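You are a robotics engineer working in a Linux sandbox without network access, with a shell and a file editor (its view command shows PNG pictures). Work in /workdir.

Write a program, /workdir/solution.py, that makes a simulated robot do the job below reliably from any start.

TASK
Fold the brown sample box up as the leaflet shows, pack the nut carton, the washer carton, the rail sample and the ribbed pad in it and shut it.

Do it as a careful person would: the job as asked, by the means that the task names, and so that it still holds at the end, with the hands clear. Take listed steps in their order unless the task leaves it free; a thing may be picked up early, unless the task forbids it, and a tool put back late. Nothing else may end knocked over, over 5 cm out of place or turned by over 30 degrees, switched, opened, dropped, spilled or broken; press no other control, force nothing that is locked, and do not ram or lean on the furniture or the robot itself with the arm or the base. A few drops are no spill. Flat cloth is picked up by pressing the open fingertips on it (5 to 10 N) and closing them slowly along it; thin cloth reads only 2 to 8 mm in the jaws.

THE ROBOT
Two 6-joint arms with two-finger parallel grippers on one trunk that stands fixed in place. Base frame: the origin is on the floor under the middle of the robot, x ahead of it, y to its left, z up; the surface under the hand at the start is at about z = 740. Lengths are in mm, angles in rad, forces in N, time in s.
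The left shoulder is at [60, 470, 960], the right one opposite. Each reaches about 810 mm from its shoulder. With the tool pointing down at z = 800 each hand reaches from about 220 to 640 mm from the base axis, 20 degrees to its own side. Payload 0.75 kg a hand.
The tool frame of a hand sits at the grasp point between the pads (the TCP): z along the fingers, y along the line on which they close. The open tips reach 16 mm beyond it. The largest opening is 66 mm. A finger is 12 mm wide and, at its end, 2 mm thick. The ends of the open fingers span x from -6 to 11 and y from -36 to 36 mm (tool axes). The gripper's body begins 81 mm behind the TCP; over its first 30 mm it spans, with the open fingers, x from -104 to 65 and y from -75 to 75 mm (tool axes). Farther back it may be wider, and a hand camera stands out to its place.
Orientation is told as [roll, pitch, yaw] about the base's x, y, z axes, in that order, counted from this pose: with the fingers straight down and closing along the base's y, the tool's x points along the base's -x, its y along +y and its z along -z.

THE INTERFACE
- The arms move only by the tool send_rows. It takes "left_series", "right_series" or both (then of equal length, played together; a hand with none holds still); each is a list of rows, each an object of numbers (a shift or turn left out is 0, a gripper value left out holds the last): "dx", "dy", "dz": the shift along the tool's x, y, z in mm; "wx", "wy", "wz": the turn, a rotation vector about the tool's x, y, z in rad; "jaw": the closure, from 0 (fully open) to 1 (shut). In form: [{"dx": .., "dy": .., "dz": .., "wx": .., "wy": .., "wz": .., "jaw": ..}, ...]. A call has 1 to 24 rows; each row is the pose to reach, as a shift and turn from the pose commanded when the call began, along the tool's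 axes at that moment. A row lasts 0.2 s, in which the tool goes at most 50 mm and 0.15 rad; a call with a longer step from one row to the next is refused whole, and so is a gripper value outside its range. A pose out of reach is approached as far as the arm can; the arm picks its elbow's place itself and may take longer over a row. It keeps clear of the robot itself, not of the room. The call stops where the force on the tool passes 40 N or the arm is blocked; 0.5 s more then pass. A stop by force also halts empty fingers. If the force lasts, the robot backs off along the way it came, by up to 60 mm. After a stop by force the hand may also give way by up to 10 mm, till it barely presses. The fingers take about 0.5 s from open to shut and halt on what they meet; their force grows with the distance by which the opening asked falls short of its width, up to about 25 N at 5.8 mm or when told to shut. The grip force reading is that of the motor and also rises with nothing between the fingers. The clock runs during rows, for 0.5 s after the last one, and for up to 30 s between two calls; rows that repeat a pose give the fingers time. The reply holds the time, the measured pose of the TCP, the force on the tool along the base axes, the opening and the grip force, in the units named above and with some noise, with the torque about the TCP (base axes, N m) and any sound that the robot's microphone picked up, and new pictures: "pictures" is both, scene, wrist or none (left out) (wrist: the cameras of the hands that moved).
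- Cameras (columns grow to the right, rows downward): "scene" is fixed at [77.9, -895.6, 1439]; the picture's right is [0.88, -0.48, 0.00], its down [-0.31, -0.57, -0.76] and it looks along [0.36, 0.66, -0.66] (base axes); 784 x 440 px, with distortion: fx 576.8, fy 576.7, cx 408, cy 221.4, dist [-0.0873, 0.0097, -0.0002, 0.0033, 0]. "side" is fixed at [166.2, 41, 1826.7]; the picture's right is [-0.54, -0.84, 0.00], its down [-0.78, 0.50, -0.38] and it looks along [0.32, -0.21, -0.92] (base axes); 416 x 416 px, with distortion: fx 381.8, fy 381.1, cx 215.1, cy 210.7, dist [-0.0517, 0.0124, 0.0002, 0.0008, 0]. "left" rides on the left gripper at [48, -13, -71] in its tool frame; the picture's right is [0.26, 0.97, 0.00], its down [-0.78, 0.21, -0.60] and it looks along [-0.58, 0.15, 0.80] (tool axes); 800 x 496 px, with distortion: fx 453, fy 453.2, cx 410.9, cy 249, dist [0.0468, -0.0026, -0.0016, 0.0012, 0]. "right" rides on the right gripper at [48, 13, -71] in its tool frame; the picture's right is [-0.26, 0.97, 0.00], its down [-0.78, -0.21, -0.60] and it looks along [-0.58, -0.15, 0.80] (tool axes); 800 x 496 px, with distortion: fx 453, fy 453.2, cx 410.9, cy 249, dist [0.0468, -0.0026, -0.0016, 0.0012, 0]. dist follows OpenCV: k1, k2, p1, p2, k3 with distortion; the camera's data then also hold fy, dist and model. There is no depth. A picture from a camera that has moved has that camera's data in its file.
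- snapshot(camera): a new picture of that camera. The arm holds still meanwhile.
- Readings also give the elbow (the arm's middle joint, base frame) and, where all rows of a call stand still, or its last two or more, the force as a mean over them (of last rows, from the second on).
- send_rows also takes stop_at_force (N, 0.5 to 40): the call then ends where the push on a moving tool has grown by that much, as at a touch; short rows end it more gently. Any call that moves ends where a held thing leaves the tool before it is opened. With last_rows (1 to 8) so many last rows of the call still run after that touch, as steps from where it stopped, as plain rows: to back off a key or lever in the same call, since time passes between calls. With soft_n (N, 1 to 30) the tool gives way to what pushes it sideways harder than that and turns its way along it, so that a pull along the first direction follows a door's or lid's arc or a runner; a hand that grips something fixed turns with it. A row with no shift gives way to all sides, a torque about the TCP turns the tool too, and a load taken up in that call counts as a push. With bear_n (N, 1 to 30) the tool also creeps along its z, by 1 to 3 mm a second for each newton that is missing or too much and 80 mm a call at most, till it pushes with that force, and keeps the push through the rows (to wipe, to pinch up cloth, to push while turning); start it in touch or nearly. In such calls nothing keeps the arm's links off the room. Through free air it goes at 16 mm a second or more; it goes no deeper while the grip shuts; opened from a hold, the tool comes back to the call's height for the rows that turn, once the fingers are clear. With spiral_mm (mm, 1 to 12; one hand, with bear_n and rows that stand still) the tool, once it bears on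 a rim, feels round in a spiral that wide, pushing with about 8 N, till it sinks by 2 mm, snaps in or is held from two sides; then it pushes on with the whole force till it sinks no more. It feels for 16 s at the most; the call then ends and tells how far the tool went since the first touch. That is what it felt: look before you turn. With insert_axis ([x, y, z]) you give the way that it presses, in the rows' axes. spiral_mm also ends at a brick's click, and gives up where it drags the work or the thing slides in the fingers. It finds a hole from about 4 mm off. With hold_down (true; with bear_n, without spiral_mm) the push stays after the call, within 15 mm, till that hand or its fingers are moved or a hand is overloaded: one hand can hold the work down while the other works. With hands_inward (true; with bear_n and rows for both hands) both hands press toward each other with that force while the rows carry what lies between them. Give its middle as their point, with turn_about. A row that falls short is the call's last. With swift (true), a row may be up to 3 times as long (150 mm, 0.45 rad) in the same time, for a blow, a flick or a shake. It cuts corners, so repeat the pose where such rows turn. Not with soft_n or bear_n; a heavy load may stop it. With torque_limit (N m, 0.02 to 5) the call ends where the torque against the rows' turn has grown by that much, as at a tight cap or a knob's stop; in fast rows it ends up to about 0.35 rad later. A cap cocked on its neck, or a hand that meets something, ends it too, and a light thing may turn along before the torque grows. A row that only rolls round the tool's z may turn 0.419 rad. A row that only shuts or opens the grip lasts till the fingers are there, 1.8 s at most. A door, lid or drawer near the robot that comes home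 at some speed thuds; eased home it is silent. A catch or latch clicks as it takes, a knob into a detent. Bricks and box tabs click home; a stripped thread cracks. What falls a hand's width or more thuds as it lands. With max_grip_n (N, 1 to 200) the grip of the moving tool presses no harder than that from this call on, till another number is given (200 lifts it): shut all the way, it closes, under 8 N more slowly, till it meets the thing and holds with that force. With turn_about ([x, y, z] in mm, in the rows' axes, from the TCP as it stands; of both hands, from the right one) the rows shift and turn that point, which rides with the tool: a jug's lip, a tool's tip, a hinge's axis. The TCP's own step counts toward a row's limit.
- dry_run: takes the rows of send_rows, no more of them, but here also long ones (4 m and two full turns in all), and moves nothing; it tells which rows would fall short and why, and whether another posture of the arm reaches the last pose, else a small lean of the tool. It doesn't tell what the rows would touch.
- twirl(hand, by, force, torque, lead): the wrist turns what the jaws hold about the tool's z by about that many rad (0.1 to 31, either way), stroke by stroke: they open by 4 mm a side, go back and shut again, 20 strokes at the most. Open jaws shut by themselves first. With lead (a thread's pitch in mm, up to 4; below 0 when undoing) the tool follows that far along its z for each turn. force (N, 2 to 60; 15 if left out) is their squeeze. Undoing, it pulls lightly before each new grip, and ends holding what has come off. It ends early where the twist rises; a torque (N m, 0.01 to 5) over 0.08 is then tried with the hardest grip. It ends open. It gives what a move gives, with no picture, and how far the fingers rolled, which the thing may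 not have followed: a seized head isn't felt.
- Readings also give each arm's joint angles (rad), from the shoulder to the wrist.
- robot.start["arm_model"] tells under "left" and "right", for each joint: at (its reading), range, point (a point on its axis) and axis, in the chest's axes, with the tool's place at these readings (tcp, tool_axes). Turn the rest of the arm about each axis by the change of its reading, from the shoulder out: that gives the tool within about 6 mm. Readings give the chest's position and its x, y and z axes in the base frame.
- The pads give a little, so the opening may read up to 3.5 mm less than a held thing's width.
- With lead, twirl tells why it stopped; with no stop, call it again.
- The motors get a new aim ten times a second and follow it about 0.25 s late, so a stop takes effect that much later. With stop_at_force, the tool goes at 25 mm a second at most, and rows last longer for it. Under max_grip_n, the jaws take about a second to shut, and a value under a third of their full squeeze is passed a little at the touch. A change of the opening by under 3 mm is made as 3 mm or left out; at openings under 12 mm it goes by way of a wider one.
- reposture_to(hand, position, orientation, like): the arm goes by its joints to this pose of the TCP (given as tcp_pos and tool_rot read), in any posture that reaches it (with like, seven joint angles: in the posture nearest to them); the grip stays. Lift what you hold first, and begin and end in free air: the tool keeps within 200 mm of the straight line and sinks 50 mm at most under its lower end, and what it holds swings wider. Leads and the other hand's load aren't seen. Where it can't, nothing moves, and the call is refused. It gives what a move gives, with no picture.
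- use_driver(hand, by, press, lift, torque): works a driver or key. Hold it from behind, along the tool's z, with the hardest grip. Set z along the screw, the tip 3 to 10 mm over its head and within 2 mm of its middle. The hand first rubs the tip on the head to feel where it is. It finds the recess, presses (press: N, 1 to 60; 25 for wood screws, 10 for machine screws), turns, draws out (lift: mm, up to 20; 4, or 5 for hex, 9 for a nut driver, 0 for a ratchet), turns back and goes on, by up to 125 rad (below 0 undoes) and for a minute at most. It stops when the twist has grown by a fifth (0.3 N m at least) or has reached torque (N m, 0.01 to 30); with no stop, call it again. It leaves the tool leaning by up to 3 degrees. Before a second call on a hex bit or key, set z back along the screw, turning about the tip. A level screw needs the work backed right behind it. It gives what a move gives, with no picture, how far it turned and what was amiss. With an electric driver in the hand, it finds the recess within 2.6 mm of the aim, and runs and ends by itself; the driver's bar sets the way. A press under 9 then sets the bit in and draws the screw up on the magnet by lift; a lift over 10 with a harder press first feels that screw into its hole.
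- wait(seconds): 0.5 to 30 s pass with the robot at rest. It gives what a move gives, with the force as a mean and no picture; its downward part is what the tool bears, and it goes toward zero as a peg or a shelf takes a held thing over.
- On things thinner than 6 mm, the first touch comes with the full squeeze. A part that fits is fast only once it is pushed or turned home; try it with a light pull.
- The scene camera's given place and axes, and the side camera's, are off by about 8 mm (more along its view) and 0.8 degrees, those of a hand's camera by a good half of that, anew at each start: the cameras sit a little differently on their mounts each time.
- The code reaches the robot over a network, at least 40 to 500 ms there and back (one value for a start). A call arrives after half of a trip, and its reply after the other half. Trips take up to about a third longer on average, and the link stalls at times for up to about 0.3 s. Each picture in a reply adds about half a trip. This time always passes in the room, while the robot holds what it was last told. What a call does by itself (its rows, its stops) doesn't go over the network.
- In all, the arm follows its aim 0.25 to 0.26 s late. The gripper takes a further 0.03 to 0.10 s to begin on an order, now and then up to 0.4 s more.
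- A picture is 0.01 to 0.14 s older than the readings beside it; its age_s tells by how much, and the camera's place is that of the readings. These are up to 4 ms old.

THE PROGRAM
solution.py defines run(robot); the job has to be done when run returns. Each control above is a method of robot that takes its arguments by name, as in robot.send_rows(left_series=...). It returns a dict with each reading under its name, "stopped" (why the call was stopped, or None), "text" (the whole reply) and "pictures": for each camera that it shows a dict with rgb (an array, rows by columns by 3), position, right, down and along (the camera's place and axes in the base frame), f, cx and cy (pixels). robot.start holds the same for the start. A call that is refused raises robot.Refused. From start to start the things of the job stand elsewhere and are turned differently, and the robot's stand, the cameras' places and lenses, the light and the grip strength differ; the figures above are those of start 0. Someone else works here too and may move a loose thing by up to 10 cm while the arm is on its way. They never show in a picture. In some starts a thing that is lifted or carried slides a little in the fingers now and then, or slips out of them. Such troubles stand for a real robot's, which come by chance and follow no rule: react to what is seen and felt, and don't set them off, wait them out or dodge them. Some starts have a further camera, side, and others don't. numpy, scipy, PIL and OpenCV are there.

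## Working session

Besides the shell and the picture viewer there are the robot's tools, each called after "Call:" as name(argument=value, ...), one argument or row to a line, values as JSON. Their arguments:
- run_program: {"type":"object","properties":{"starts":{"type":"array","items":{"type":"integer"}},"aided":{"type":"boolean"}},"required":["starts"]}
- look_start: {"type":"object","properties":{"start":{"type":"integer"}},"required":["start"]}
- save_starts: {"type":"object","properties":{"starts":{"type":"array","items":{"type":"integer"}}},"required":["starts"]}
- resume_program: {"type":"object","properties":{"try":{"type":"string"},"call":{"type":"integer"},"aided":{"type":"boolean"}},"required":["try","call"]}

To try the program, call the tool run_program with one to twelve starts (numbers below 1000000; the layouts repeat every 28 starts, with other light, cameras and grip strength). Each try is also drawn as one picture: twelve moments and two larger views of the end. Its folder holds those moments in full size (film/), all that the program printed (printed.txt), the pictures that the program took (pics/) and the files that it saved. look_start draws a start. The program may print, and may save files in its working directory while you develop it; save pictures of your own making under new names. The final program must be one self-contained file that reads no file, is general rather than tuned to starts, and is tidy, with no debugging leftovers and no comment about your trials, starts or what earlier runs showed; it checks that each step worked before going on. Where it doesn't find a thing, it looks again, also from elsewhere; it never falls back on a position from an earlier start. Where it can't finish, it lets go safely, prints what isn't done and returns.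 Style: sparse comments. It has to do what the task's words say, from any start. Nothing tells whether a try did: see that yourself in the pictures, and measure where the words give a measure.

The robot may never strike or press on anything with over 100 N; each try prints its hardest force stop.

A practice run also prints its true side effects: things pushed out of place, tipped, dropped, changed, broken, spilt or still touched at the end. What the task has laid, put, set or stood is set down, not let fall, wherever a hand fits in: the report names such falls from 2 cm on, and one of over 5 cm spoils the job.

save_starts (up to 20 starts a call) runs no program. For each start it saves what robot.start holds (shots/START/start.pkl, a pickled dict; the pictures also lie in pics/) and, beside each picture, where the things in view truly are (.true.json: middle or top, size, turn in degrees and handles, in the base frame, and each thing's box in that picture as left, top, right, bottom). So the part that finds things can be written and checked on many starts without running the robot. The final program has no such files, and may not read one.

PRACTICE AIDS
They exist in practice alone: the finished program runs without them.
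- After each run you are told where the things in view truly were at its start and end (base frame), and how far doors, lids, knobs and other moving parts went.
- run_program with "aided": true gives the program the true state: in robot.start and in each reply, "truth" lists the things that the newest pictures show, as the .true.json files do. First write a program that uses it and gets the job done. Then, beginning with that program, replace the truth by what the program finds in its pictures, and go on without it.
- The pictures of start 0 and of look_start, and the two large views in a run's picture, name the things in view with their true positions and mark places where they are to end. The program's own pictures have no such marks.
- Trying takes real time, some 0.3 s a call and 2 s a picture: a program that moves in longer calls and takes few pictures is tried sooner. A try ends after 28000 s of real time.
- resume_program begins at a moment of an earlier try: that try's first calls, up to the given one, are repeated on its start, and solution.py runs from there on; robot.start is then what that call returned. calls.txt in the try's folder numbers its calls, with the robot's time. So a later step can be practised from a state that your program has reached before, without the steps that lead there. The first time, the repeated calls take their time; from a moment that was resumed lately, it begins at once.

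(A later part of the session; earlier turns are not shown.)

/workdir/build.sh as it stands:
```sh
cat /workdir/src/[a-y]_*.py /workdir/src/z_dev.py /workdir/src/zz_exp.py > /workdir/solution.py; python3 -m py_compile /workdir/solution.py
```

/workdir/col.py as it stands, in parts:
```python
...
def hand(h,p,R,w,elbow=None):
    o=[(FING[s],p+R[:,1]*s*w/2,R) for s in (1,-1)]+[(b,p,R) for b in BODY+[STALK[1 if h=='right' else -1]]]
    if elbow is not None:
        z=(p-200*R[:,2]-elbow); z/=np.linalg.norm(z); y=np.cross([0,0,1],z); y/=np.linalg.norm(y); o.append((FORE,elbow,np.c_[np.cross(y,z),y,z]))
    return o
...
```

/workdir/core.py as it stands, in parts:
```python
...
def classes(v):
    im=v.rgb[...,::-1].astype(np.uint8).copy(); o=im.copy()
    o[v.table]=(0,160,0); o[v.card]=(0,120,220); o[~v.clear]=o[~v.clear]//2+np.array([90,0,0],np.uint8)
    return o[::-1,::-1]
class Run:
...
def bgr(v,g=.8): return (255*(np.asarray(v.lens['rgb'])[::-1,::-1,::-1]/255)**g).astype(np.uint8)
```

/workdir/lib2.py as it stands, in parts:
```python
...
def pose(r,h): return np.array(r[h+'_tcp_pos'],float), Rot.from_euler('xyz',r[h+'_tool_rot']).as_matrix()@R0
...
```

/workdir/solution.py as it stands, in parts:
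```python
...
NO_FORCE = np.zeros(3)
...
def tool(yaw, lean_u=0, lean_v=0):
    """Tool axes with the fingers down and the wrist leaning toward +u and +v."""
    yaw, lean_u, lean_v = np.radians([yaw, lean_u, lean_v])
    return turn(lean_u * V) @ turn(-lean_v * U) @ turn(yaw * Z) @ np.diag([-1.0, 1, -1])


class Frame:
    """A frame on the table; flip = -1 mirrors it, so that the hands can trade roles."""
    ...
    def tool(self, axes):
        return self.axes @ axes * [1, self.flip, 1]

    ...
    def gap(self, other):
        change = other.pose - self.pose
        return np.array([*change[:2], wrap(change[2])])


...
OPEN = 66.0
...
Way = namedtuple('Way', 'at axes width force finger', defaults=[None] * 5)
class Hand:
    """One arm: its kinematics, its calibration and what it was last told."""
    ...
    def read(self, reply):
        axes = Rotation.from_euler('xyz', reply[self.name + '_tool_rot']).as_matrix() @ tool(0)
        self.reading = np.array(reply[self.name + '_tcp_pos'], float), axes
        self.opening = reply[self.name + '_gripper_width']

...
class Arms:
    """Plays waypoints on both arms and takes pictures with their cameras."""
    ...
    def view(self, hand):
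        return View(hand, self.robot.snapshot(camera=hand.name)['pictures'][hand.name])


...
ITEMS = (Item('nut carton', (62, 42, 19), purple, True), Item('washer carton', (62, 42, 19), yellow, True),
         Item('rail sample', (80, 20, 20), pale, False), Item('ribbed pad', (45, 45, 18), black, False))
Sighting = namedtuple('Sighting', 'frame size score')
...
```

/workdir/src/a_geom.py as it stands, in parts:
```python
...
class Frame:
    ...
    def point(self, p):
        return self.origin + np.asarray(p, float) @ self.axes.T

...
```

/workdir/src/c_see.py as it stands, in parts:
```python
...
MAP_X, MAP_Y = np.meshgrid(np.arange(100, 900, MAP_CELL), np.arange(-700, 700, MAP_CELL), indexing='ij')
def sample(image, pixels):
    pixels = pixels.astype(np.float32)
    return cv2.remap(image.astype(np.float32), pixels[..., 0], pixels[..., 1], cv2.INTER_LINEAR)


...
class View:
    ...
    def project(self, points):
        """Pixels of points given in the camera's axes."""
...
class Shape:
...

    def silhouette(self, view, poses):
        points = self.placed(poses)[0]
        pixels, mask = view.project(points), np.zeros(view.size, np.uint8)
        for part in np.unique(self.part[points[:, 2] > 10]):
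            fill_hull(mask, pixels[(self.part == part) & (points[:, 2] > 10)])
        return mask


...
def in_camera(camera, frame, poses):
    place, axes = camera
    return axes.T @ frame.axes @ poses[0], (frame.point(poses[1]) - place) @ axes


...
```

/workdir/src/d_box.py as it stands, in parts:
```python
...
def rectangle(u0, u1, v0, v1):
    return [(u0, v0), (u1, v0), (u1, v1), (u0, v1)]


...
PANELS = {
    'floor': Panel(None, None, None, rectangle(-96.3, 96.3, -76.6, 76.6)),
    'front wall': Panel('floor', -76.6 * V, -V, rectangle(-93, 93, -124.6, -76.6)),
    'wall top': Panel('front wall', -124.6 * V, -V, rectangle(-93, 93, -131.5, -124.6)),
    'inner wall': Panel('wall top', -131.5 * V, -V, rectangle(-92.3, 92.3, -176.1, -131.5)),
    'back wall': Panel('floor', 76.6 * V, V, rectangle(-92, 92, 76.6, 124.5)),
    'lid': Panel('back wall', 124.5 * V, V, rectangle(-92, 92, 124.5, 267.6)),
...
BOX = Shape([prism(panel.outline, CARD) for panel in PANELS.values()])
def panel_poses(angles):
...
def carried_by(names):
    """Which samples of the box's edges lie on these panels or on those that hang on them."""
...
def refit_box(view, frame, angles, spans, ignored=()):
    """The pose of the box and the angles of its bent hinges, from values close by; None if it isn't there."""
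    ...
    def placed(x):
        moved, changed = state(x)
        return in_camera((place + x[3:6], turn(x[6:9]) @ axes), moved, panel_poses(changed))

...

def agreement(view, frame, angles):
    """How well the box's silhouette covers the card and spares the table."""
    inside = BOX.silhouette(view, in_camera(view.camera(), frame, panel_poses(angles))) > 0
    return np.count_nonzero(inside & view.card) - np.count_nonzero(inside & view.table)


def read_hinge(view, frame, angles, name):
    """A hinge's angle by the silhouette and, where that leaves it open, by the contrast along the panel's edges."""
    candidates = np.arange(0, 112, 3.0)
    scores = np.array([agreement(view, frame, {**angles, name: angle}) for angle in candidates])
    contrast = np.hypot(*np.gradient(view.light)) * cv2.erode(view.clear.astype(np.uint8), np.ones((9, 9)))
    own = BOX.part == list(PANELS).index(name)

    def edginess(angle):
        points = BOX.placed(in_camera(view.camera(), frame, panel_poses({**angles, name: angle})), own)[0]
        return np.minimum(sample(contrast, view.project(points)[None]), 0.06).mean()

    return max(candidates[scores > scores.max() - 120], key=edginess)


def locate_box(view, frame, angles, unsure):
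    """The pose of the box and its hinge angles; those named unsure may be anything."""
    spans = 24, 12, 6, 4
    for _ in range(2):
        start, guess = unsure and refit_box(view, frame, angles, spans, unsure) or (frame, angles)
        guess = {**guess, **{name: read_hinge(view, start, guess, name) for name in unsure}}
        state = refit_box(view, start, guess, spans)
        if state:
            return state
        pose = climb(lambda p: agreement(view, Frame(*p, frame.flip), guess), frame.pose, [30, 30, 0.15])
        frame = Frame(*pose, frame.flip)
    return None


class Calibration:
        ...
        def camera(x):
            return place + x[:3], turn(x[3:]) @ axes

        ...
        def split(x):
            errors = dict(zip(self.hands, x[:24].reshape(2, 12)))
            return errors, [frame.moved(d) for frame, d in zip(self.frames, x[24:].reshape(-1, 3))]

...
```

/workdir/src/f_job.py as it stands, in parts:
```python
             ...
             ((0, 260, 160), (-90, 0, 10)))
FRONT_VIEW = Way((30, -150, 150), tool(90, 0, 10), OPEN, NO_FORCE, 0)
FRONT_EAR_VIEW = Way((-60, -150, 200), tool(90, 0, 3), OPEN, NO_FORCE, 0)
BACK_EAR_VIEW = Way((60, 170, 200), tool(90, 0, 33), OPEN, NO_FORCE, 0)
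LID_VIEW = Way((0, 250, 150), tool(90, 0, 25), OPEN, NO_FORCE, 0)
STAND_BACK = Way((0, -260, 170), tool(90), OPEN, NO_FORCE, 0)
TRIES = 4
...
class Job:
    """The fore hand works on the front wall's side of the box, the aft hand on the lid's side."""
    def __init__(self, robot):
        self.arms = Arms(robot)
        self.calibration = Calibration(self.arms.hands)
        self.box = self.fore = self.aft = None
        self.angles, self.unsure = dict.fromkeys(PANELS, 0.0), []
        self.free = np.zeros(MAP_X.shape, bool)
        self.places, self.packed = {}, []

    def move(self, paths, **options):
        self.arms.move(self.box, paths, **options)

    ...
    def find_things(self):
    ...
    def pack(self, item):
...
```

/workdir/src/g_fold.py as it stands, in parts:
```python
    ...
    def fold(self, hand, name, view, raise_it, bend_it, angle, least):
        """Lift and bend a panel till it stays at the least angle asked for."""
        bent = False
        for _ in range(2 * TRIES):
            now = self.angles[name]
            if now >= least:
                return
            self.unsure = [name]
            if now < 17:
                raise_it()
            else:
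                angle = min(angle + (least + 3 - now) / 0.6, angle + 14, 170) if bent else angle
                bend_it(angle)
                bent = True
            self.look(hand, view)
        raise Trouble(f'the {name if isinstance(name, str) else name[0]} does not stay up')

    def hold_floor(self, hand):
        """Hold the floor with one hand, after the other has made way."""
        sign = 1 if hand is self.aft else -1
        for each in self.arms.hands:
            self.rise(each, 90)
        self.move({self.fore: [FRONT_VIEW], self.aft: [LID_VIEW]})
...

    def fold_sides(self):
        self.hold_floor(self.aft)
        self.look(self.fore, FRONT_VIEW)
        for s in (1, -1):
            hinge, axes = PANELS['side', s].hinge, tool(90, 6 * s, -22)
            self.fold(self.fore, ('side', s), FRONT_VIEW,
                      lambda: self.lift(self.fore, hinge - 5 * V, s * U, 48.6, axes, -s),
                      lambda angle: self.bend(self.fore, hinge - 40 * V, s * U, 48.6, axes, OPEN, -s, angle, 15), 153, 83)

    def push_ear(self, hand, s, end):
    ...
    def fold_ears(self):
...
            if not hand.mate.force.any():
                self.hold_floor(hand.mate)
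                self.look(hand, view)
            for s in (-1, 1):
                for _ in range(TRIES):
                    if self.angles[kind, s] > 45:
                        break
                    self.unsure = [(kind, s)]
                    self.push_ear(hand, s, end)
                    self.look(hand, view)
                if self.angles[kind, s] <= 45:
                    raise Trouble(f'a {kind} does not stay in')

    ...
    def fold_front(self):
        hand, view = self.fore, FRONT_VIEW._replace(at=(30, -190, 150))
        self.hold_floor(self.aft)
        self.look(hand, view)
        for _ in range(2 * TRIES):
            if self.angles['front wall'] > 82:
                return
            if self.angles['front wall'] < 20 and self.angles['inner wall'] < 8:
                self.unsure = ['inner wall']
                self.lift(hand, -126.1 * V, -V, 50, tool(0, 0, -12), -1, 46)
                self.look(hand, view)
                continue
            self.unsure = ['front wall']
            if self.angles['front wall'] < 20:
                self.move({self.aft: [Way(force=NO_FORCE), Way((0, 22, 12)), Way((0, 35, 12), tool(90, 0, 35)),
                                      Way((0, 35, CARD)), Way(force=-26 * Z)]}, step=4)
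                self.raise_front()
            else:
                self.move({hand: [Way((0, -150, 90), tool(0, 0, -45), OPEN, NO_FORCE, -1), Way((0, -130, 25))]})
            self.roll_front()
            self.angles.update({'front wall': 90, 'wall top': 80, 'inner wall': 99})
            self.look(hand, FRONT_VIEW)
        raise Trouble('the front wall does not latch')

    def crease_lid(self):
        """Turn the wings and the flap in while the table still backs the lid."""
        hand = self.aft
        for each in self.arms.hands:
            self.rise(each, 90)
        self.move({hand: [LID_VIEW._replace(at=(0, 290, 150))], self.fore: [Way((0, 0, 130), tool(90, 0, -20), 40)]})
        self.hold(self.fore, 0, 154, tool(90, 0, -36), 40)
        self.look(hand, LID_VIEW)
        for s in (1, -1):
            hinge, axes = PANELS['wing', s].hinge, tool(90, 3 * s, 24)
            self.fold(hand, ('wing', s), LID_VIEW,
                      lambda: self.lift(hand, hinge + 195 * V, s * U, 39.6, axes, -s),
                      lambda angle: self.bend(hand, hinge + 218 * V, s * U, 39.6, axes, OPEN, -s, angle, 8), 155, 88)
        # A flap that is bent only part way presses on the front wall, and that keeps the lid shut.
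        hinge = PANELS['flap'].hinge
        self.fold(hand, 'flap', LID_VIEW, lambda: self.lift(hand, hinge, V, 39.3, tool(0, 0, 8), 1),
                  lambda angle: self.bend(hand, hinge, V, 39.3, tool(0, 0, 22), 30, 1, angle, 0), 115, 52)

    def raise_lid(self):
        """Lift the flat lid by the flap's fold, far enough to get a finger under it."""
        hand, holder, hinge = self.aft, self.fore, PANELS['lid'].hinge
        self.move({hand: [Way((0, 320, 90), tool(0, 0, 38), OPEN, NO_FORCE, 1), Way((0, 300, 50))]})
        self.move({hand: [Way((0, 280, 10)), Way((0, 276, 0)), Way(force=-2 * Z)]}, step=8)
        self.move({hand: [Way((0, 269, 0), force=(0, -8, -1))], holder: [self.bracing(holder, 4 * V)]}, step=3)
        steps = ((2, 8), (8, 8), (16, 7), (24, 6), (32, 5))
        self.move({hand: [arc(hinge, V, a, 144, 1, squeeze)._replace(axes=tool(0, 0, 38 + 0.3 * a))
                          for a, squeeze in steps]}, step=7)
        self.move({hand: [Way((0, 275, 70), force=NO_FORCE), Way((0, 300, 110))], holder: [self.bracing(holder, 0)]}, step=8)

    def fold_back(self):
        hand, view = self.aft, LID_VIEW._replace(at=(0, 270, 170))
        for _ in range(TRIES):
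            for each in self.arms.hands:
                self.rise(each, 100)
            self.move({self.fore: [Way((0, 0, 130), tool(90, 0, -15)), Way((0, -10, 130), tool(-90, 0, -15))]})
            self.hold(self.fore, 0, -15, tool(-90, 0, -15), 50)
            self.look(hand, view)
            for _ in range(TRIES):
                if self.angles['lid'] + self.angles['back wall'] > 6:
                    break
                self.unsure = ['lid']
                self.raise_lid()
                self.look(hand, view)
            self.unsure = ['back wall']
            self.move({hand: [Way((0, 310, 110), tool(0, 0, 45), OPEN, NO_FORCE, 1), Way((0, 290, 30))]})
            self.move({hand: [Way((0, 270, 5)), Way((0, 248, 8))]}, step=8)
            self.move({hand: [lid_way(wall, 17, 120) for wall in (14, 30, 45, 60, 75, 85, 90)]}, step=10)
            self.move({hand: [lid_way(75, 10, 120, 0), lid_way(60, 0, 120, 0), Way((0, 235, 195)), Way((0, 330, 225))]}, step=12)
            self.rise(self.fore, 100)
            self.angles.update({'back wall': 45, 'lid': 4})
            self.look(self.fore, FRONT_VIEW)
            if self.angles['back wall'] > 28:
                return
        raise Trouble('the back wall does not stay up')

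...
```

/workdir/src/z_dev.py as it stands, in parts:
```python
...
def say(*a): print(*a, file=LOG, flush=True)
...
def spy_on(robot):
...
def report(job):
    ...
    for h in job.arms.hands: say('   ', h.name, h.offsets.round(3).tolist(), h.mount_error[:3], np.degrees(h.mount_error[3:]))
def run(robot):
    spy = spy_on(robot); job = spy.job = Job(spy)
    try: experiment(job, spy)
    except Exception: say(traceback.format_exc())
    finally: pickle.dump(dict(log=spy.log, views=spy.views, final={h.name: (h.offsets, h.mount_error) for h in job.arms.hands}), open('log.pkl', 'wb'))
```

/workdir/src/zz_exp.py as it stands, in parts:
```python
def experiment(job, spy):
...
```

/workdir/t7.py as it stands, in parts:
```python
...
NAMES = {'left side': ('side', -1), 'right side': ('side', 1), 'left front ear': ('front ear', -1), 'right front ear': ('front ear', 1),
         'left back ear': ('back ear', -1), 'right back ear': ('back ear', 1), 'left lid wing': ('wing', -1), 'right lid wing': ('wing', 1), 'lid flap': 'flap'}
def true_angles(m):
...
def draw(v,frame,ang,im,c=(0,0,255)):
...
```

```bash
cd /workdir; python3 - <<'E'
s=open('src/c_see.py').read()
s=s.replace('''    def silhouette(self, view, poses):
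        points = self.placed(poses)[0]
        pixels, mask = view.project(points), np.zeros(view.size, np.uint8)
        for part in np.unique(self.part[points[:, 2] > 10]):
''','''    def silhouette(self, view, poses, chosen=True):
        points = self.placed(poses)[0]
        pixels, mask = view.project(points), np.zeros(view.size, np.uint8)
        for part in np.unique(self.part[(points[:, 2] > 10) & chosen]):
''')
open('src/c_see.py','w').write(s)
s=open('src/d_box.py').read()
s=s.replace('''def agreement(view, frame, angles):
    """How well the box's silhouette covers the card and spares the table."""
    inside = BOX.silhouette(view, in_camera(view.camera(), frame, panel_poses(angles))) > 0
''','''def agreement(view, frame, angles, ignored=()):
    """How well the box's silhouette covers the card and spares the table."""
    inside = BOX.silhouette(view, in_camera(view.camera(), frame, panel_poses(angles)), ~carried_by(ignored)) > 0
''')
s=s.replace("def read_hinge(view, frame, angles, name):","def read_hinge(view, frame, angles, name, ignored):")
s=s.replace("candidates = np.arange(0, 112, 3.0)","candidates = np.arange(-51 if angles[PANELS[name].parent] > 45 else 0, 112, 3.0)")
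s=s.replace("agreement(view, frame, {**angles, name: angle}) for angle","agreement(view, frame, {**angles, name: angle}, ignored) for angle")
s=s.replace('''        guess = {**guess, **{name: read_hinge(view, start, guess, name) for name in unsure}}
''','''        for k, name in enumerate(unsure):
            guess = {**guess, name: read_hinge(view, start, guess, name, unsure[k + 1:])}
''')
open('src/d_box.py','w').write(s)
s=open('src/f_job.py').read()
i=s.index("FRONT_VIEW = "); j=s.index("STAND_BACK")
s=s[:i]+'''FRONT_VIEW = Way((0, -170, 190), tool(90, 0, 4), OPEN, NO_FORCE, 0)
LID_VIEW = Way((20, 240, 210), tool(90, 0, 33), OPEN, NO_FORCE, 0)
SIDE_VIEWS = {s: FRONT_VIEW._replace(at=(60 * s - 10, -175, 165)) for s in (1, -1)}
BACK_EAR_VIEWS = {s: LID_VIEW._replace(at=(60, 170, 200)) for s in (1, -1)}
WING_VIEWS = {s: LID_VIEW._replace(at=(40 * s + 20, 210, 220)) for s in (1, -1)}
'''+s[j:]
open('src/f_job.py','w').write(s)
s=open('src/g_fold.py').read()
s=s.replace("            self.unsure = [name]\n            if now < 17:","            self.unsure = [name] + [other for other in PANELS if PANELS[other].parent == name and now >= 17]\n            if now < 17:")
s=s.replace("self.fold(self.fore, ('side', s), FRONT_VIEW,","self.fold(self.fore, ('side', s), SIDE_VIEWS[s],")
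s=s.replace("""for hand, end, kind, view in ((self.fore, -1, 'front ear', FRONT_EAR_VIEW),
                                      (self.aft, 1, 'back ear', BACK_EAR_VIEW)):""","for hand, end, kind, views in ((self.fore, -1, 'front ear', SIDE_VIEWS), (self.aft, 1, 'back ear', BACK_EAR_VIEWS)):")
s=s.replace("""                self.hold_floor(hand.mate)
                self.look(hand, view)""","""                self.hold_floor(hand.mate)
                self.look(hand, views[-1])""")
s=s.replace("""                    self.push_ear(hand, s, end)
                    self.look(hand, view)""","""                    self.push_ear(hand, s, end)
                    self.look(hand, views[s])""")
s=s.replace("self.fold(hand, ('wing', s), LID_VIEW,","self.fold(hand, ('wing', s), WING_VIEWS[s],")
s=s.replace("LID_VIEW._replace(at=(0, 290, 150))","LID_VIEW")
s=s.replace("hand, view = self.aft, LID_VIEW._replace(at=(0, 270, 170))","hand, view = self.aft, LID_VIEW")
s=s.replace("hand, view = self.fore, FRONT_VIEW._replace(at=(30, -190, 150))","hand, view = self.fore, FRONT_VIEW._replace(at=(0, -210, 150))")
open('src/g_fold.py','w').write(s)

s=open('src/z_dev.py').read()
s=s.replace("def run(robot):",'''def dump_state(job):
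    A = job.arms; hs = {h.name: {k: v for k, v in vars(h).items() if k != 'mate'} for h in A.hands}
    fr = lambda f: (*f.pose, f.flip)
    return dict(hands=hs, box=fr(job.box), angles=dict(job.angles), unsure=list(job.unsure), free=np.packbits(job.free), clicks=A.clicks,
                places={i.name: (fr(s.frame), s.size) for i, s in job.places.items()}, packed=[i.name for i in job.packed])
def load_state(robot, spy, S):
    job = Job.__new__(Job); A = Arms.__new__(Arms); A.robot = spy; A.clicks = S['clicks']; hs = []
    for n in ('left', 'right'): h = Hand.__new__(Hand); vars(h).update(S['hands'][n]); hs.append(h)
    A.left, A.right = A.hands = tuple(hs); A.left.mate, A.right.mate = A.right, A.left
    init = Arms.__new__; keep = Arms.__init__
    Arms.__new__ = staticmethod(lambda c, r: A); Arms.__init__ = lambda s, r: None
    job.__init__(spy); Arms.__init__ = keep
    by = {i.name: i for i in ITEMS}
    job.box = Frame(*S['box']); job.angles = S['angles']; job.unsure = S['unsure']; job.free = np.unpackbits(S['free'])[:MAP_X.size].reshape(MAP_X.shape) > 0
    job.places = {by[n]: Sighting(Frame(*f), size, 1) for n, (f, size) in S['places'].items()}; job.packed = [by[n] for n in S['packed']]
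    job.fore, job.aft = (A.right, A.left)[::job.box.flip]
    return job
STATE = None
def run(robot):''')
s=s.replace("spy = spy_on(robot); job = spy.job = Job(spy)","""spy = spy_on(robot); spy.states = {}
    if STATE:
        import base64, zlib
        S = pickle.loads(zlib.decompress(base64.b64decode(STATE))); job = spy.job = load_state(robot, spy, S); spy.log = [{}] * S['n']
    else: job = spy.job = Job(spy)""")
s=s.replace("dict(log=spy.log, views=spy.views,","dict(log=spy.log, views=spy.views, states=spy.states,")
open('src/z_dev.py','w').write(s)
open('src/zz_exp.py','w').write('''def watch(job, spy):
    look = job.look
    def wrapper(hand, way):
        unknown = job.unsure; view = look(hand, way); T = {NAMES.get(k[17:], k[17:]): v.get('now') for k, v in spy.things.items()}; fl = lambda n: (n[0], n[1] * job.box.flip) if isinstance(n, tuple) else n
        say('LOOK', len(spy.log), job.box.pose[:2], np.degrees(job.box.pose[2]).round(1), ' '.join(f"{''.join(map(str, n))}={a:.0f}/{T.get(fl(n)) or 0:.0f}{'?' * (n in unknown)}" for n, a in job.angles.items() if n in unknown or abs(a - (T.get(fl(n)) or a)) > 5.5))
        spy.states[len(spy.log)] = dump_state(job)
        return view
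    job.look = wrapper
def steps(job, spy, first=0, last=99):
    L = [job.place_blank, job.fold_sides, job.fold_ears, job.fold_front, job.crease_lid, job.fold_back] + [(lambda i=i: job.pack(i)) for i in ITEMS] + [job.shut]
    for k, step in list(enumerate(L))[first:last]:
        say('STEP', k, step.__name__, len(spy.log)); spy.states[len(spy.log)] = dump_state(job); step()
def experiment(job, spy):
    watch(job, spy)
    job.find_things(); report(job); say({i.name: s.frame.pose[:2].round() for i, s in job.places.items()})
    steps(job, spy)
''')
open('resume.py','w').write('''# resume.py run call [file with experiment]: builds solution.py that starts from the saved state
import sys,pickle,glob,base64,zlib,os
d=sorted(glob.glob('/workdir/runs/'+sys.argv[1]+'*'))[-1]; n=int(sys.argv[2]); S=pickle.load(open(d+'/log.pkl','rb'))['states'][n]; S['n']=n
os.system('sh /workdir/build.sh')
body=open(sys.argv[3]).read() if os.path.exists(sys.argv[3]) else 'def experiment(job, spy):\\n    watch(job, spy); '+sys.argv[3]+'\\n'
open('/workdir/solution.py','a').write('STATE = %r\\n'%base64.b64encode(zlib.compress(pickle.dumps(S))).decode()+body); print(d,n)
''')
E
sh build.sh; head -8 runs/046_start3/calls.txt | cut -c1-150; cat > t8.py <<'E'
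# re-run locate_box on logged views with the true prior for the rest: t8.py run [n ...]
from t7 import *
R=Run(sys.argv[1]); import re
L={int(l.split()[1]):l for l in open(R.d+'/out.txt') if l.startswith('LOOK')}
key={''.join(map(str,n)):n for n in PANELS}
for m in R.meta:
    if m['n'] not in L or (sys.argv[2:] and str(m['n']) not in sys.argv[2:]): continue
    v=R.view(m); T=true_angles(m); un=[key[k.strip()] for k in re.findall(r'([a-z ]+-?1?)=-?\d+/-?\d+\?',L[m['n']])]
    if un and un[0][0]=='side' and T[un[0]]>60: un=[un[0],('front ear',un[0][1]),('back ear',un[0][1])]
    A={k:(0 if k in un or abs(a)<3 else a) for k,a in T.items()}; t=time.time()
    s=locate_box(v,Frame(*m['box']),A,un)
    print(m['n'],s and [f"{n}:{s[1][n]:.0f}/{T[n]:.0f}" for n in un],s and Frame(*m['box']).gap(s[0])*[1,1,57],round(time.time()-t,1))
E
python3 t8.py 046_start3 2>&1 | head -12
```

```text
1 1.0 s send_rows
2 1.9 s send_rows
3 5.1 s send_rows
4 5.1 s snapshot
5 5.2 s snapshot
6 9.1 s send_rows
7 9.1 s snapshot
8 9.2 s snapshot
76 [] [ 1.3  -0.25  0.02] 0.0
86 ["('side', 1):31/29"] [ 0.27 -0.21 -0.01] 0.1
93 ["('side', 1):86/84", "('front ear', 1):0/-1", "('back ear', 1):2/-1"] [-0.11 -0.01 -0.13] 0.3
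101 ["('side', -1):0/2"] [1.48 1.21 0.71] 0.1
109 ["('side', -1):28/33"] [ 0.88 -0.12  0.55] 0.1
116 ["('side', -1):0/89", "('front ear', -1):26/-19", "('back ear', -1):48/-19"] [0.78 0.88 0.04] 0.3
123 ["('side', -1):95/96", "('front ear', -1):-41/-40", "('back ear', -1):-33/-43"] [ 1.37  0.8  -0.18] 0.4
132 ["('front ear', -1):4/96"] [-0.62 -0.46  0.21] 0.2
141 ["('front ear', -1):4/97"] [ 1.55 -0.3   0.11] 0.2
150 ["('front ear', -1):0/97"] [ 1.59 -0.42  0.15] 0.2
159 ["('front ear', -1):0/99"] [ 1.49 -0.3   0.13] 0.2
```

```bash
cd /workdir; cat > t9.py <<'E'
from t7 import *
R=Run(sys.argv[1]); v=R.view(int(sys.argv[2])); name=eval(sys.argv[3]); T=true_angles(v.m); f=Frame(*v.m['box'])
r=refit_box(v,f,T,(24,12,6,4),[name]); f=r[0] if r else f
c=np.arange(-48,112,8.); sc=np.array([agreement(v,f,{**T,name:a}) for a in c])
contrast = np.hypot(*np.gradient(v.light)) * cv2.erode(v.clear.astype(np.uint8), np.ones((9, 9))); own = BOX.part == list(PANELS).index(name)
def e(a):
    points = BOX.placed(in_camera(v.camera(), f, panel_poses({**T, name: a})), own)[0]
    return np.minimum(sample(contrast, v.project(points)[None]), 0.06).mean()
print(T[name]); print(c.astype(int)); print(sc-sc.max()); print((np.array([e(a) for a in c])*1000).round().astype(int))
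im=draw(v,f,T,bgr(v).copy()); cv2.imwrite('v/m.png',np.hstack([im[:,100:700],classes(v)[:,100:700]]))
E
python3 t9.py 046_start3 132 "('front ear',-1)"
```

```text
95.5
[-48 -40 -32 -24 -16  -8   0   8  16  24  32  40  48  56  64  72  80  88  96 104]
[-3409 -3159 -2828 -2438 -1956 -1359     0   -23  -120  -152  -163  -166  -167  -167  -167  -167  -167  -167  -167  -167]
[19 19 20 21 22 26 38 25 24 22 21 21 22 22 24 25 27 33 43 30]
```

View /workdir/v/m.png

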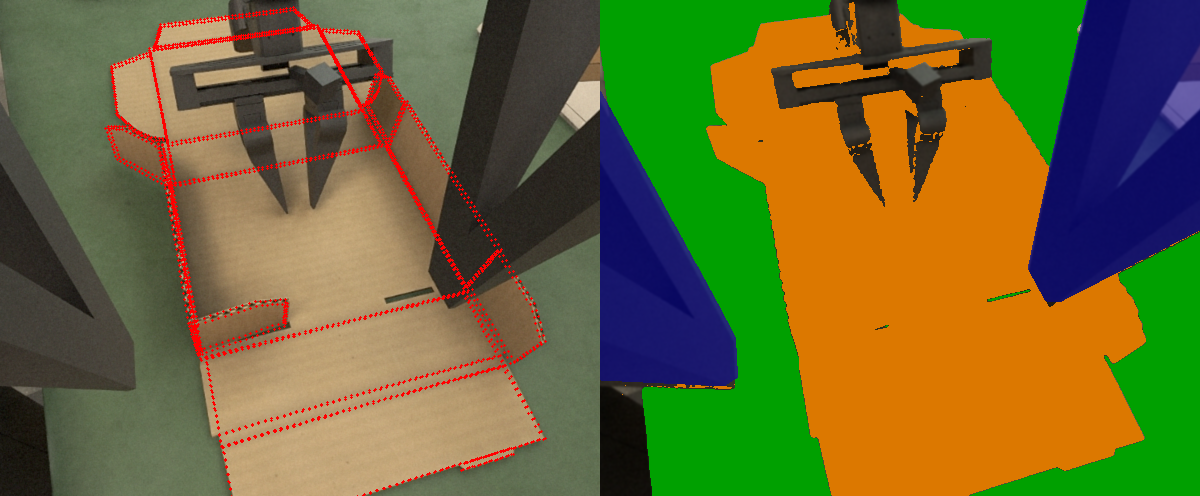

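```bash
cd /workdir; cat > t10.py <<'E'
from t7 import *
R=Run('046_start3'); ims=[]
for n in (76,53,57):
    m=[x for x in R.meta if x['n']>=n and x['hand']=='right'][0]; v=R.view(m,True); f=Frame(*[x for x in R.meta if x['n']==76][0]['box']); f=refit_box(v,f,dict.fromkeys(PANELS,0.),(12,6,4))[0]
    s=4; u,w=np.meshgrid(np.arange(-150,150,1/s),np.arange(-55,-190,-1/s)); pl,ax=v.camera()
    im=sample(np.asarray(v.lens['rgb'])[...,::-1],v.project((f.point(np.stack([u,w,u*0+3],-1))-pl)@ax)).astype(np.uint8)
    for p in PANELS.values(): cv2.polylines(im,[np.int32((np.array(p.outline)*[1,-1]+[150,-55])*s)],True,(0,0,255))
    ims.append(im)
cv2.imwrite('v/m.png',np.vstack(ims[:2]))
E
python3 t10.py
```

```text
(no output)
```

View /workdir/v/m.png

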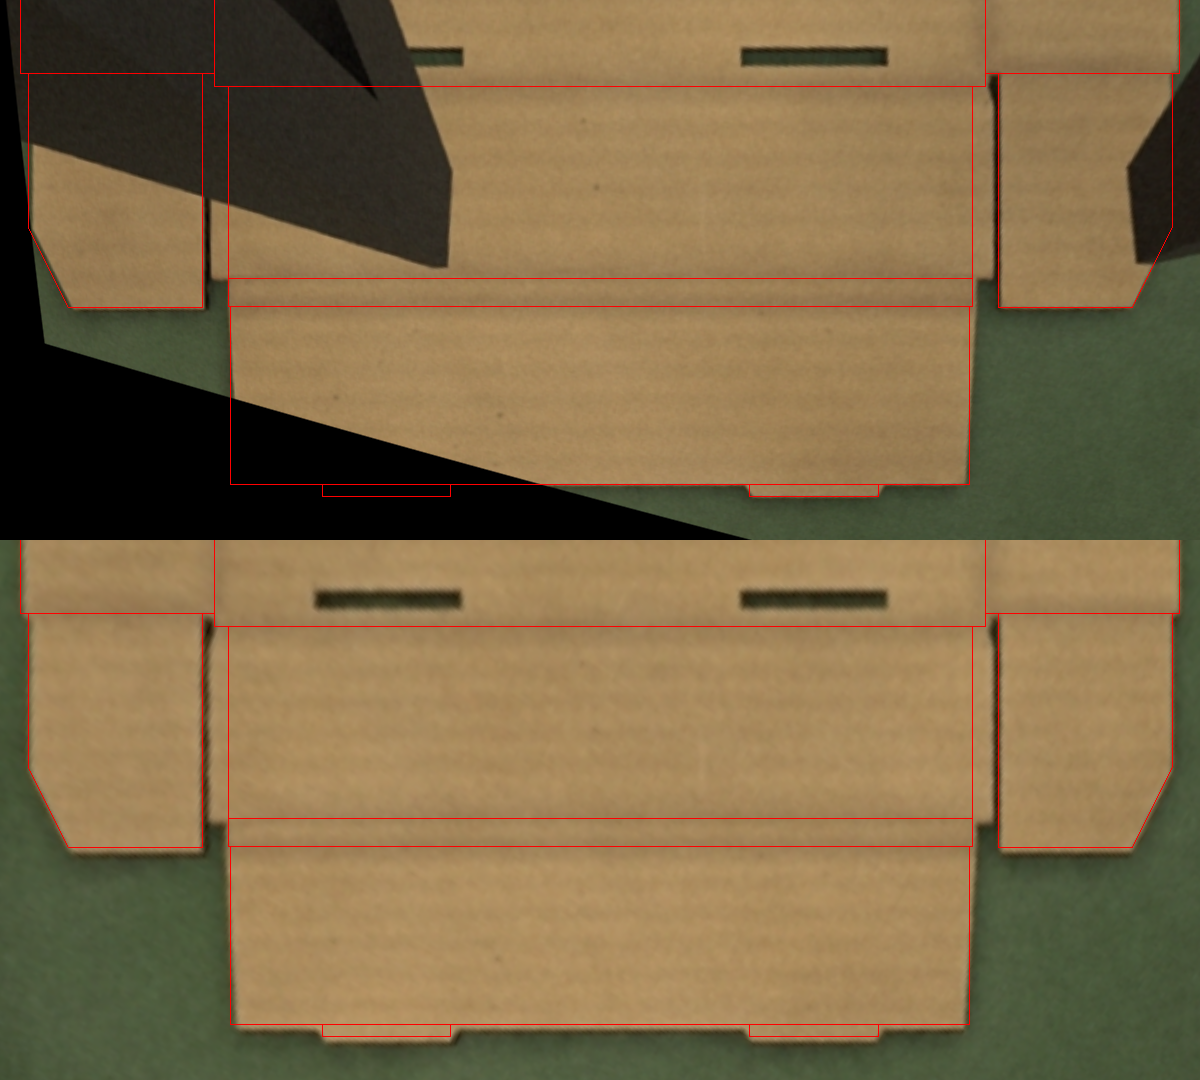

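```bash
cd /workdir; sed -i "s/for n in (76,53,57)/for n in (46,49,53)/; s/x\['hand'\]=='right'/x['hand']=='left'/; s/np.arange(-55,-190,-1\/s)/np.arange(315,55,-1\/s)/; s/\[150,-55\]/[150,315]/; s/s=4;/s=2.2;/; s/np.vstack(ims\[:2\])/np.hstack(ims[:2])/" t10.py; python3 t10.py
```

```text
(no output)
```

View /workdir/v/m.png

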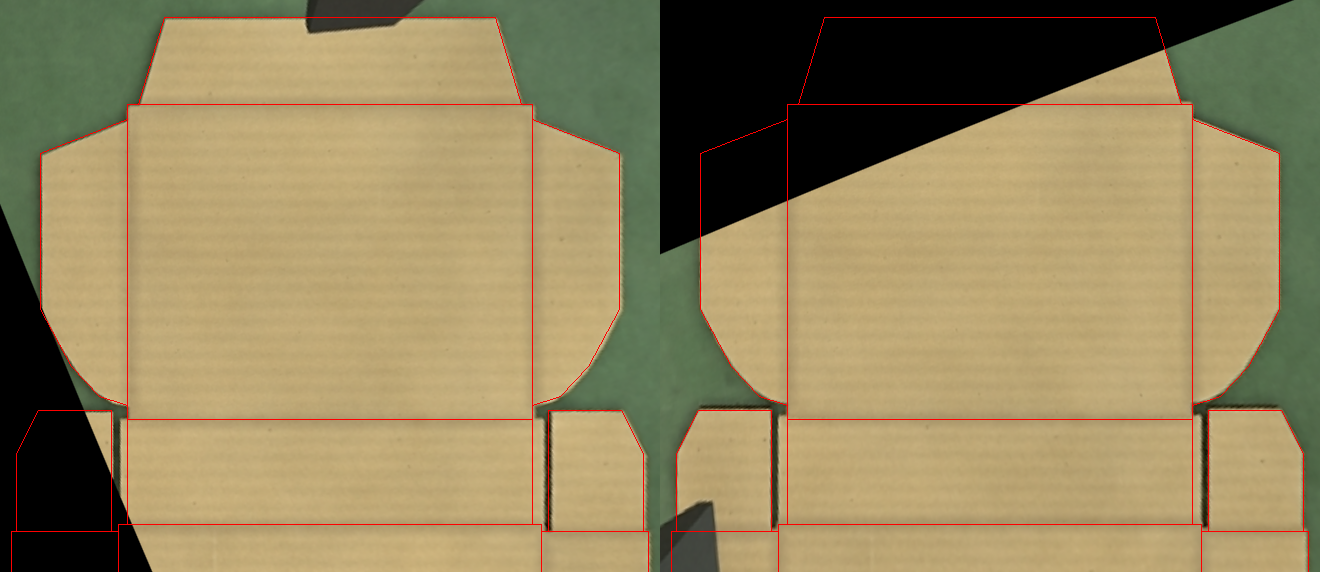

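```bash
cd /workdir; python3 - <<'E'
s=open('src/d_box.py').read()
s=s.replace("rectangle(-93, 93, -124.6, -76.6)","rectangle(-97.8, 97.8, -124.6, -76.6)").replace("rectangle(-93, 93, -131.5, -124.6)","rectangle(-93.5, 93.5, -131.5, -124.6)")
s=s.replace("rectangle(-92.3, 92.3, -176.1, -131.5)","[(-93.4, -131.5), (93.4, -131.5), (91.5, -176.1), (-91.5, -176.1)]").replace("rectangle(-92, 92, 76.6, 124.5)","rectangle(-96, 96, 76.6, 124.5)")
i=s.index("def read_hinge"); j=s.index("def locate_box")
s=s[:i]+'''def read_hinge(view, frame, angles, name, ignored):
    """A hinge's angle, by the silhouette and by the contrast along the panel's edges."""
    contrast = np.hypot(*np.gradient(view.light)) * cv2.erode(view.clear.astype(np.uint8), np.ones((9, 9)))
    own = BOX.part == list(PANELS).index(name)

    def score(angle):
        guess = {**angles, name: angle}
        points = BOX.placed(in_camera(view.camera(), frame, panel_poses(guess)), own)[0]
        edges = np.minimum(sample(contrast, view.project(points)[None]), 0.06).mean()
        return agreement(view, frame, guess, ignored) + 30000 * edges

    return max(np.arange(-50 if angles[PANELS[name].parent] > 45 else 0, 112, 2.0), key=score)


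'''+s[j:]
open('src/d_box.py','w').write(s)
s=open('src/f_job.py').read()
s=s.replace("FRONT_VIEW = Way((0, -170, 190), tool(90, 0, 4)","FRONT_VIEW = Way((-20, -160, 210), tool(90, 0, 3)")
s=s.replace("BACK_EAR_VIEWS = {s: LID_VIEW._replace(at=(60, 170, 200)) for s in (1, -1)}","BACK_VIEW = LID_VIEW._replace(at=(45, 170, 215))")
open('src/f_job.py','w').write(s)
s=open('src/g_fold.py').read()
s=s.replace("kind, views in ((self.fore, -1, 'front ear', SIDE_VIEWS), (self.aft, 1, 'back ear', BACK_EAR_VIEWS))","kind, view in ((self.fore, -1, 'front ear', FRONT_VIEW), (self.aft, 1, 'back ear', BACK_VIEW))").replace("views[-1]","view").replace("views[s]","view")
open('src/g_fold.py','w').write(s)
E
python3 t8.py 046_start3 2>&1 | head -12; sh build.sh
```

```text
76 [] [ 1.48 -0.31  0.06] 0.0
86 ["('side', 1):33/29"] [ 0.52 -0.28  0.01] 0.2
93 ["('side', 1):86/84", "('front ear', 1):-1/-1", "('back ear', 1):3/-1"] [ 0.16 -0.07 -0.16] 0.6
101 ["('side', -1):2/2"] [1.72 1.3  0.72] 0.2
109 ["('side', -1):39/33"] [ 0.57 -0.18  0.7 ] 0.2
116 ["('side', -1):91/89", "('front ear', -1):-20/-19", "('back ear', -1):82/-19"] [0.6  0.74 0.19] 0.6
123 ["('side', -1):96/96", "('front ear', -1):-41/-40", "('back ear', -1):82/-43"] [ 1.41  0.82 -0.12] 0.6
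132 ["('front ear', -1):96/96"] [-0.56 -0.49  0.21] 0.3
141 ["('front ear', -1):96/97"] [ 1.63 -0.34  0.12] 0.3
150 ["('front ear', -1):96/97"] [ 1.55 -0.38  0.13] 0.3
159 ["('front ear', -1):98/99"] [ 1.49 -0.24  0.11] 0.3
```

Call:
run_program(
  starts=[3],
  aided=true,
)

```text
start 3: the program ran to its end; ended at 572 s after 244 calls; force stops 0; side effects: sb box is still touched; picture: runs/047_start3/film.png
truly, at the start (base frame, mm): brown sample box middle [390.0, -62.0, 741.0], turned 6.0 degrees; nut carton middle [319.0, 375.0, 749.0], turned 110.0 degrees; brown sample box inside top [389.0, -60.0, 743.0], turned 6.0 degrees; washer carton middle [584.0, 323.0, 749.0], turned -28.0 degrees; rail sample middle [486.0, -370.0, 750.0], turned 75.0 degrees; ribbed pad middle [588.0, -308.0, 749.0], turned -89.0 degrees; brown sample box wall top middle [403.0, -189.0, 741.0], turned to -0.0 degrees (shut 90.0, open 0.0); brown sample box inner wall middle [406.0, -216.0, 741.0], turned to 0.0 degrees (shut 90.0, open 0.0); brown sample box front wall middle [400.0, -162.0, 741.0], turned to -0.0 degrees (shut 90.0, open 0.0); brown sample box left front ear middle [281.0, -177.0, 741.0], turned to -0.0 degrees (shut 90.0, open 0.0); brown sample box left side middle [270.0, -75.0, 741.0], turned to 0.0 degrees (shut 90.0, open 0.0); brown sample box right front ear middle [520.0, -151.0, 741.0], turned to -0.0 degrees (shut 90.0, open 0.0); brown sample box lid middle [369.0, 133.0, 741.0], turned to 0.0 degrees (shut 90.0, open 0.0); brown sample box left lid wing middle [259.0, 125.0, 741.0], turned to 0.0 degrees (shut 90.0, open 0.0); brown sample box lid flap middle [359.0, 224.0, 741.0], turned to 0.0 degrees (shut 90.0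, open 0.0); brown sample box right side middle [510.0, -49.0, 741.0], turned to 0.0 degrees (shut 90.0, open 0.0)
truly, at the end (base frame, mm): brown sample box middle [406.0, -62.0, 741.0], turned -10.0 degrees; nut carton middle [319.0, 375.0, 749.0], turned 110.0 degrees; brown sample box inside top [406.0, -61.0, 743.0], turned -10.0 degrees; washer carton middle [584.0, 323.0, 749.0], turned -28.0 degrees; rail sample middle [486.0, -370.0, 750.0], turned 75.0 degrees; ribbed pad middle [588.0, -308.0, 749.0], turned -89.0 degrees; brown sample box lid flap middle [455.0, 221.0, 742.0], turned to 1.9 degrees (shut 90.0, open 0.0); brown sample box inner wall middle [394.0, -131.0, 767.0], turned to 98.8 degrees (shut 90.0, open 0.0); brown sample box front wall middle [393.0, -138.0, 766.0], turned to 89.5 degrees (shut 90.0, open 0.0); brown sample box wall top middle [393.0, -135.0, 790.0], turned to 80.2 degrees (shut 90.0, open 0.0); brown sample box left front ear middle [327.0, -123.0, 766.0], turned to 89.6 degrees (shut 90.0, open 0.0); brown sample box right front ear middle [460.0, -146.0, 766.0], turned to 89.6 degrees (shut 90.0, open 0.0); brown sample box left side middle [310.0, -46.0, 766.0], turned to 88.7 degrees (shut 90.0, open 0.0); brown sample box right side middle [502.0, -79.0, 766.0], turned to 88.7 degrees (shut 90.0, open 0.0); brown sample box lid middle [440.0, 131.0, 742.0], turned to -0.2 degrees (shut 90.0, open 0.0); brown sample box left back ear middle [350.0, 23.0, 766.0], turned to 87.1 degrees (shut 90.0, open 0.0)
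truly, parts that move: brown sample box wall top turns from 90 (shut) to 0 (open) degrees: -0 at the start, -0 to 97.7 on the way, 80.2 at the end; brown sample box inner wall turns from 90 (shut) to 0 (open) degrees: 0 at the start, 0 to 107.7 on the way, 98.8 at the end; brown sample box front wall turns from 90 (shut) to 0 (open) degrees: -0 at the start, -0 to 91.3 on the way, 89.5 at the end; brown sample box left front ear turns from 90 (shut) to 0 (open) degrees: -0 at the start, -36.6 to 152.1 on the way, 89.6 at the end; brown sample box left side turns from 90 (shut) to 0 (open) degrees: 0 at the start, 0 to 148.6 on the way, 88.7 at the end; brown sample box right front ear turns from 90 (shut) to 0 (open) degrees: -0 at the start, -15.7 to 142 on the way, 89.6 at the end; brown sample box lid turns from 90 (shut) to 0 (open) degrees: 0 at the start, -0.2 to 0.2 on the way, -0.2 at the end; brown sample box left lid wing turns from 90 (shut) to 0 (open) degrees: 0 at the start, 0 to 146.6 on the way, 86.5 at the end
```

```bash
cd /workdir; sed -n '/STEP 1/,$p' runs/047_start3/out.txt | grep -v -E "survey|view_blank|rise:|look:|hold|lift:...5|lift:...9|bend:...[48]" | cut -c1-150 | grep -E "LOOK|STEP|STOP|!|Trouble|File" ; sed -n '/STEP 4/,$p' runs/047_start3/out.txt | cut -c1-170 | tail -60
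```

```text
STEP 1 fold_sides 46
LOOK 54 [399.7 -46.8] -6.9 
LOOK 62 [399.6 -46.5] -7.0 side1=30/29?
LOOK 69 [399.8 -46.6] -7.0 side1=85/84? front ear1=-2/-2? back ear1=-2/-2?
LOOK 77 [400.7 -45.7] -6.6 side-1=28/26?
LOOK 84 [401.3 -44.9] -6.6 side-1=89/89? front ear-1=-19/-18? back ear-1=-18/-18?
STEP 2 fold_ears 84
LOOK 93 [401.3 -45.9] -6.7 front ear-1=92/90?
LOOK 102 [401.3 -45.8] -6.7 front ear1=86/84?
LOOK 109 [402.3 -46.3] -6.4 
LOOK 118 [402. -46.] -6.5 back ear-1=88/87?
LOOK 127 [402.5 -45.6] -6.4 back ear1=82/82?
STEP 3 fold_front 127
LOOK 134 [403.8 -45.1] -6.5 
LOOK 142 [403.8 -45.2] -6.5 wall top=0/8 inner wall=10/1?
   STOP stopped in row 2 (right hand): the held thing left the tool; the commanded pose is now the measured 
   ! heard: click, click
LOOK 167 [404.6 -44.5] -6.6 front wall=88/90?
STEP 4 crease_lid 167
LOOK 174 [405.4 -47.2] -6.4 
LOOK 182 [406.4 -48.5] -5.8 wing1=18/10?
LOOK 189 [406.4 -48.3] -5.8 wing1=4/10?
LOOK 197 [406.2 -48.7] -5.8 wing1=36/33?
LOOK 204 [406. -49.] -5.8 wing1=100/100?
LOOK 212 [404.6 -48.2] -6.3 wing-1=18/18?
LOOK 219 [407.1 -51.1] -7.0 wing-1=88/86?
LOOK 227 [407.6 -52.7] -7.0 flap=32/34?
LOOK 233 [407.2 -52.8] -7.0 flap=57/56?
STEP 5 fold_back 233
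LOOK 241 [406.7 -51. ] -7.1 
   STOP stopped in row 3 (left hand): the arm was blocked (hand on something outside); the commanded pose is
  File "solution.py", line 1471, in run
  File "solution.py", line 1489, in experiment
  File "solution.py", line 1485, in steps
    say('STEP', k, step.__name__, len(spy.log)); spy.states[len(spy.log)] = dump_state(job); step()
  File "solution.py", line 1348, in fold_back
  File "solution.py", line 1330, in raise_lid
  File "solution.py", line 847, in move
  File "solution.py", line 1431, in wrapper
  File "solution.py", line 274, in move
    raise Trouble(stop)
<run_path>.Trouble: stopped in row 3 (left hand): the arm was blocked (hand on something outside); the commanded pose is now the measured one
#221 lift:1158 t=518.3 l [ -0. 311.   0.] lag [-0.7 -0.7 -0.6] w65.9
#222 lift:1159 t=519.7 l [  0. 307.   0.] lag [-1.7 -2.3 -0.5] w66.1 | r [ -4. 160.   6.] lag [ 6.8 -4.2  0.5] w40.1
      truth lid flap=68
#223 lift:1160 t=523.5 l [  0. 288.  35.] lag [-1.8 -7.   3.2] w65.9
      truth lid flap=34
#224 lift:1161 t=524.9 l [ -0. 314.  29.] lag [ 1.  -2.2  0.9] w65.9 | r [ -4. 160.   6.] lag [ 6.7 -4.2  0.2] w40.1
#225 rise:852 t=526.1 l [441. 228.  70.] lag [-1.5  0.8  0.9] w65.9
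#226 look:919 t=529.6 l [ 20. 240. 212.] lag [-1.7  0.2  1.1] w65.9
LOOK 227 [407.6 -52.7] -7.0 flap=32/34?
#228 bend:1170 t=534.6 l [ -0. 314.  24.] lag [ 0.6 -1.5  1. ] w29.1
      truth lid flap=52
#229 bend:1171 t=537.1 l [  0. 287.  23.] lag [-1.   3.1 -2.3] w29.3
      truth lid flap=114
#230 bend:1172 t=539.4 l [ -0. 257.  28.] lag [-0.9 -0.1 -0.2] w29.4
      truth lid flap=57
#231 bend:1176 t=542.0 l [ -0. 297.  78.] lag [-1.9 -1.2  1. ] w29.1
#232 look:919 t=545.5 l [ 20. 240. 212.] lag [-1.8  0.9 -0.1] w65.9
LOOK 233 [407.2 -52.8] -7.0 flap=57/56?
STEP 5 fold_back 233
#234 rise:852 t=546.9 l [457. 183. 215.] lag [-1.5  0.6 -0.3] w65.9
      truth box [404, -58, 742] -8/0
#235 rise:852 t=550.3 r [422. 108. 103.] lag [-1.5  0.2  1. ] w40.3
#237 fold_back:1341 t=558.1 r [ -0. -10. 131.] lag [-0.3 -0.   1.8] w40.3
#238 hold:1147 t=559.7 r [  0. -15.  11.] lag [-0.2 -0.   0.5] w50.4
      truth box [404, -58, 741] -8/0
#239 hold:1148 t=562.5 r [  0. -15.   4.] lag [-0.5 -0.9 -1. ] w50.2
#240 look:919 t=563.4 l [ 20. 240. 212.] lag [-0.3 -0.4  5.6] w65.9
LOOK 241 [406.7 -51. ] -7.1 
#242 raise_lid:1328 t=568.0 l [  0. 300.  50.] lag [-0.3 -2.4  1. ] w65.9
      truth box [405, -60, 741] -9/0, lid flap=2
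#243 raise_lid:1329 t=570.4 l [  0. 276.   0.] lag [ 9.1 27.9 -1.2] w65.9
   STOP stopped in row 3 (left hand): the arm was blocked (hand on something outside); the commanded pose is
      truth box [406, -62, 741] -10/0
#244 raise_lid:1330 t=572.0 l [ 11. 303.  -0.] lag [0. 0. 0.] w65.7 | r [  3. -22.   3.] lag [0. 0. 0.] w50.2
Traceback (most recent call last):
  File "solution.py", line 1471, in run
    try: experiment(job, spy)
         ~~~~~~~~~~^^^^^^^^^^
  File "solution.py", line 1489, in experiment
    steps(job, spy)
    ~~~~~^^^^^^^^^^
  File "solution.py", line 1485, in steps
    say('STEP', k, step.__name__, len(spy.log)); spy.states[len(spy.log)] = dump_state(job); step()
                                                                                             ~~~~^^
  File "solution.py", line 1348, in fold_back
    self.raise_lid()
    ~~~~~~~~~~~~~~^^
  File "solution.py", line 1330, in raise_lid
    self.move({hand: [Way((0, 269, 0), force=(0, -8, -1))], holder: [self.bracing(holder, 4 * V)]}, step=3)
    ~~~~~~~~~^^^^^^^^^^^^^^^^^^^^^^^^^^^^^^^^^^^^^^^^^^^^^^^^^^^^^^^^^^^^^^^^^^^^^^^^^^^^^^^^^^^^^^^^^^^^^^
  File "solution.py", line 847, in move
    self.arms.move(self.box, paths, **options)
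    ~~~~~~~~~~~~~~^^^^^^^^^^^^^^^^^^^^^^^^^^^^
  File "solution.py", line 1431, in wrapper
    try: move(arms, frame, paths, **k)
         ~~~~^^^^^^^^^^^^^^^^^^^^^^^^^
  File "solution.py", line 274, in move
    raise Trouble(stop)
<run_path>.Trouble: stopped in row 3 (left hand): the arm was blocked (hand on something outside); the commanded pose is now the measured one
```

```bash
cd /workdir; python3 - <<'E'
s=open('src/g_fold.py').read()
s=s.replace("""Way((0, 320, 90), tool(0, 0, 38), OPEN, NO_FORCE, 1), Way((0, 300, 50))]})
        self.move({hand: [Way((0, 280, 10)), Way((0, 276, 0)), Way(force=-2 * Z)]}, step=8)""","""Way((0, 320, 90), tool(0, 0, 38), OPEN, NO_FORCE, 1), Way((0, 312, 14))]})
        self.move({hand: [Way((0, 284, 5)), Way((0, 276, 0)), Way(force=-2 * Z)]}, step=8)""")
s=s.replace("angle + 14, 170) if bent else angle","angle + 14, 170) if bent and now > 45 else angle")
s=s.replace("angle, 8), 155, 88)","angle, 8), 159, 89)")
open('src/g_fold.py','w').write(s)
E
python3 resume.py 047 233 "steps(job, spy, 5)"; grep -n "raise_lid\|fold_back" exp_b.py | head; grep -n -A22 "def backwall" exp_b.py | cut -c1-220 | head -40
```

```text
/workdir/runs/047_start3 233
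```

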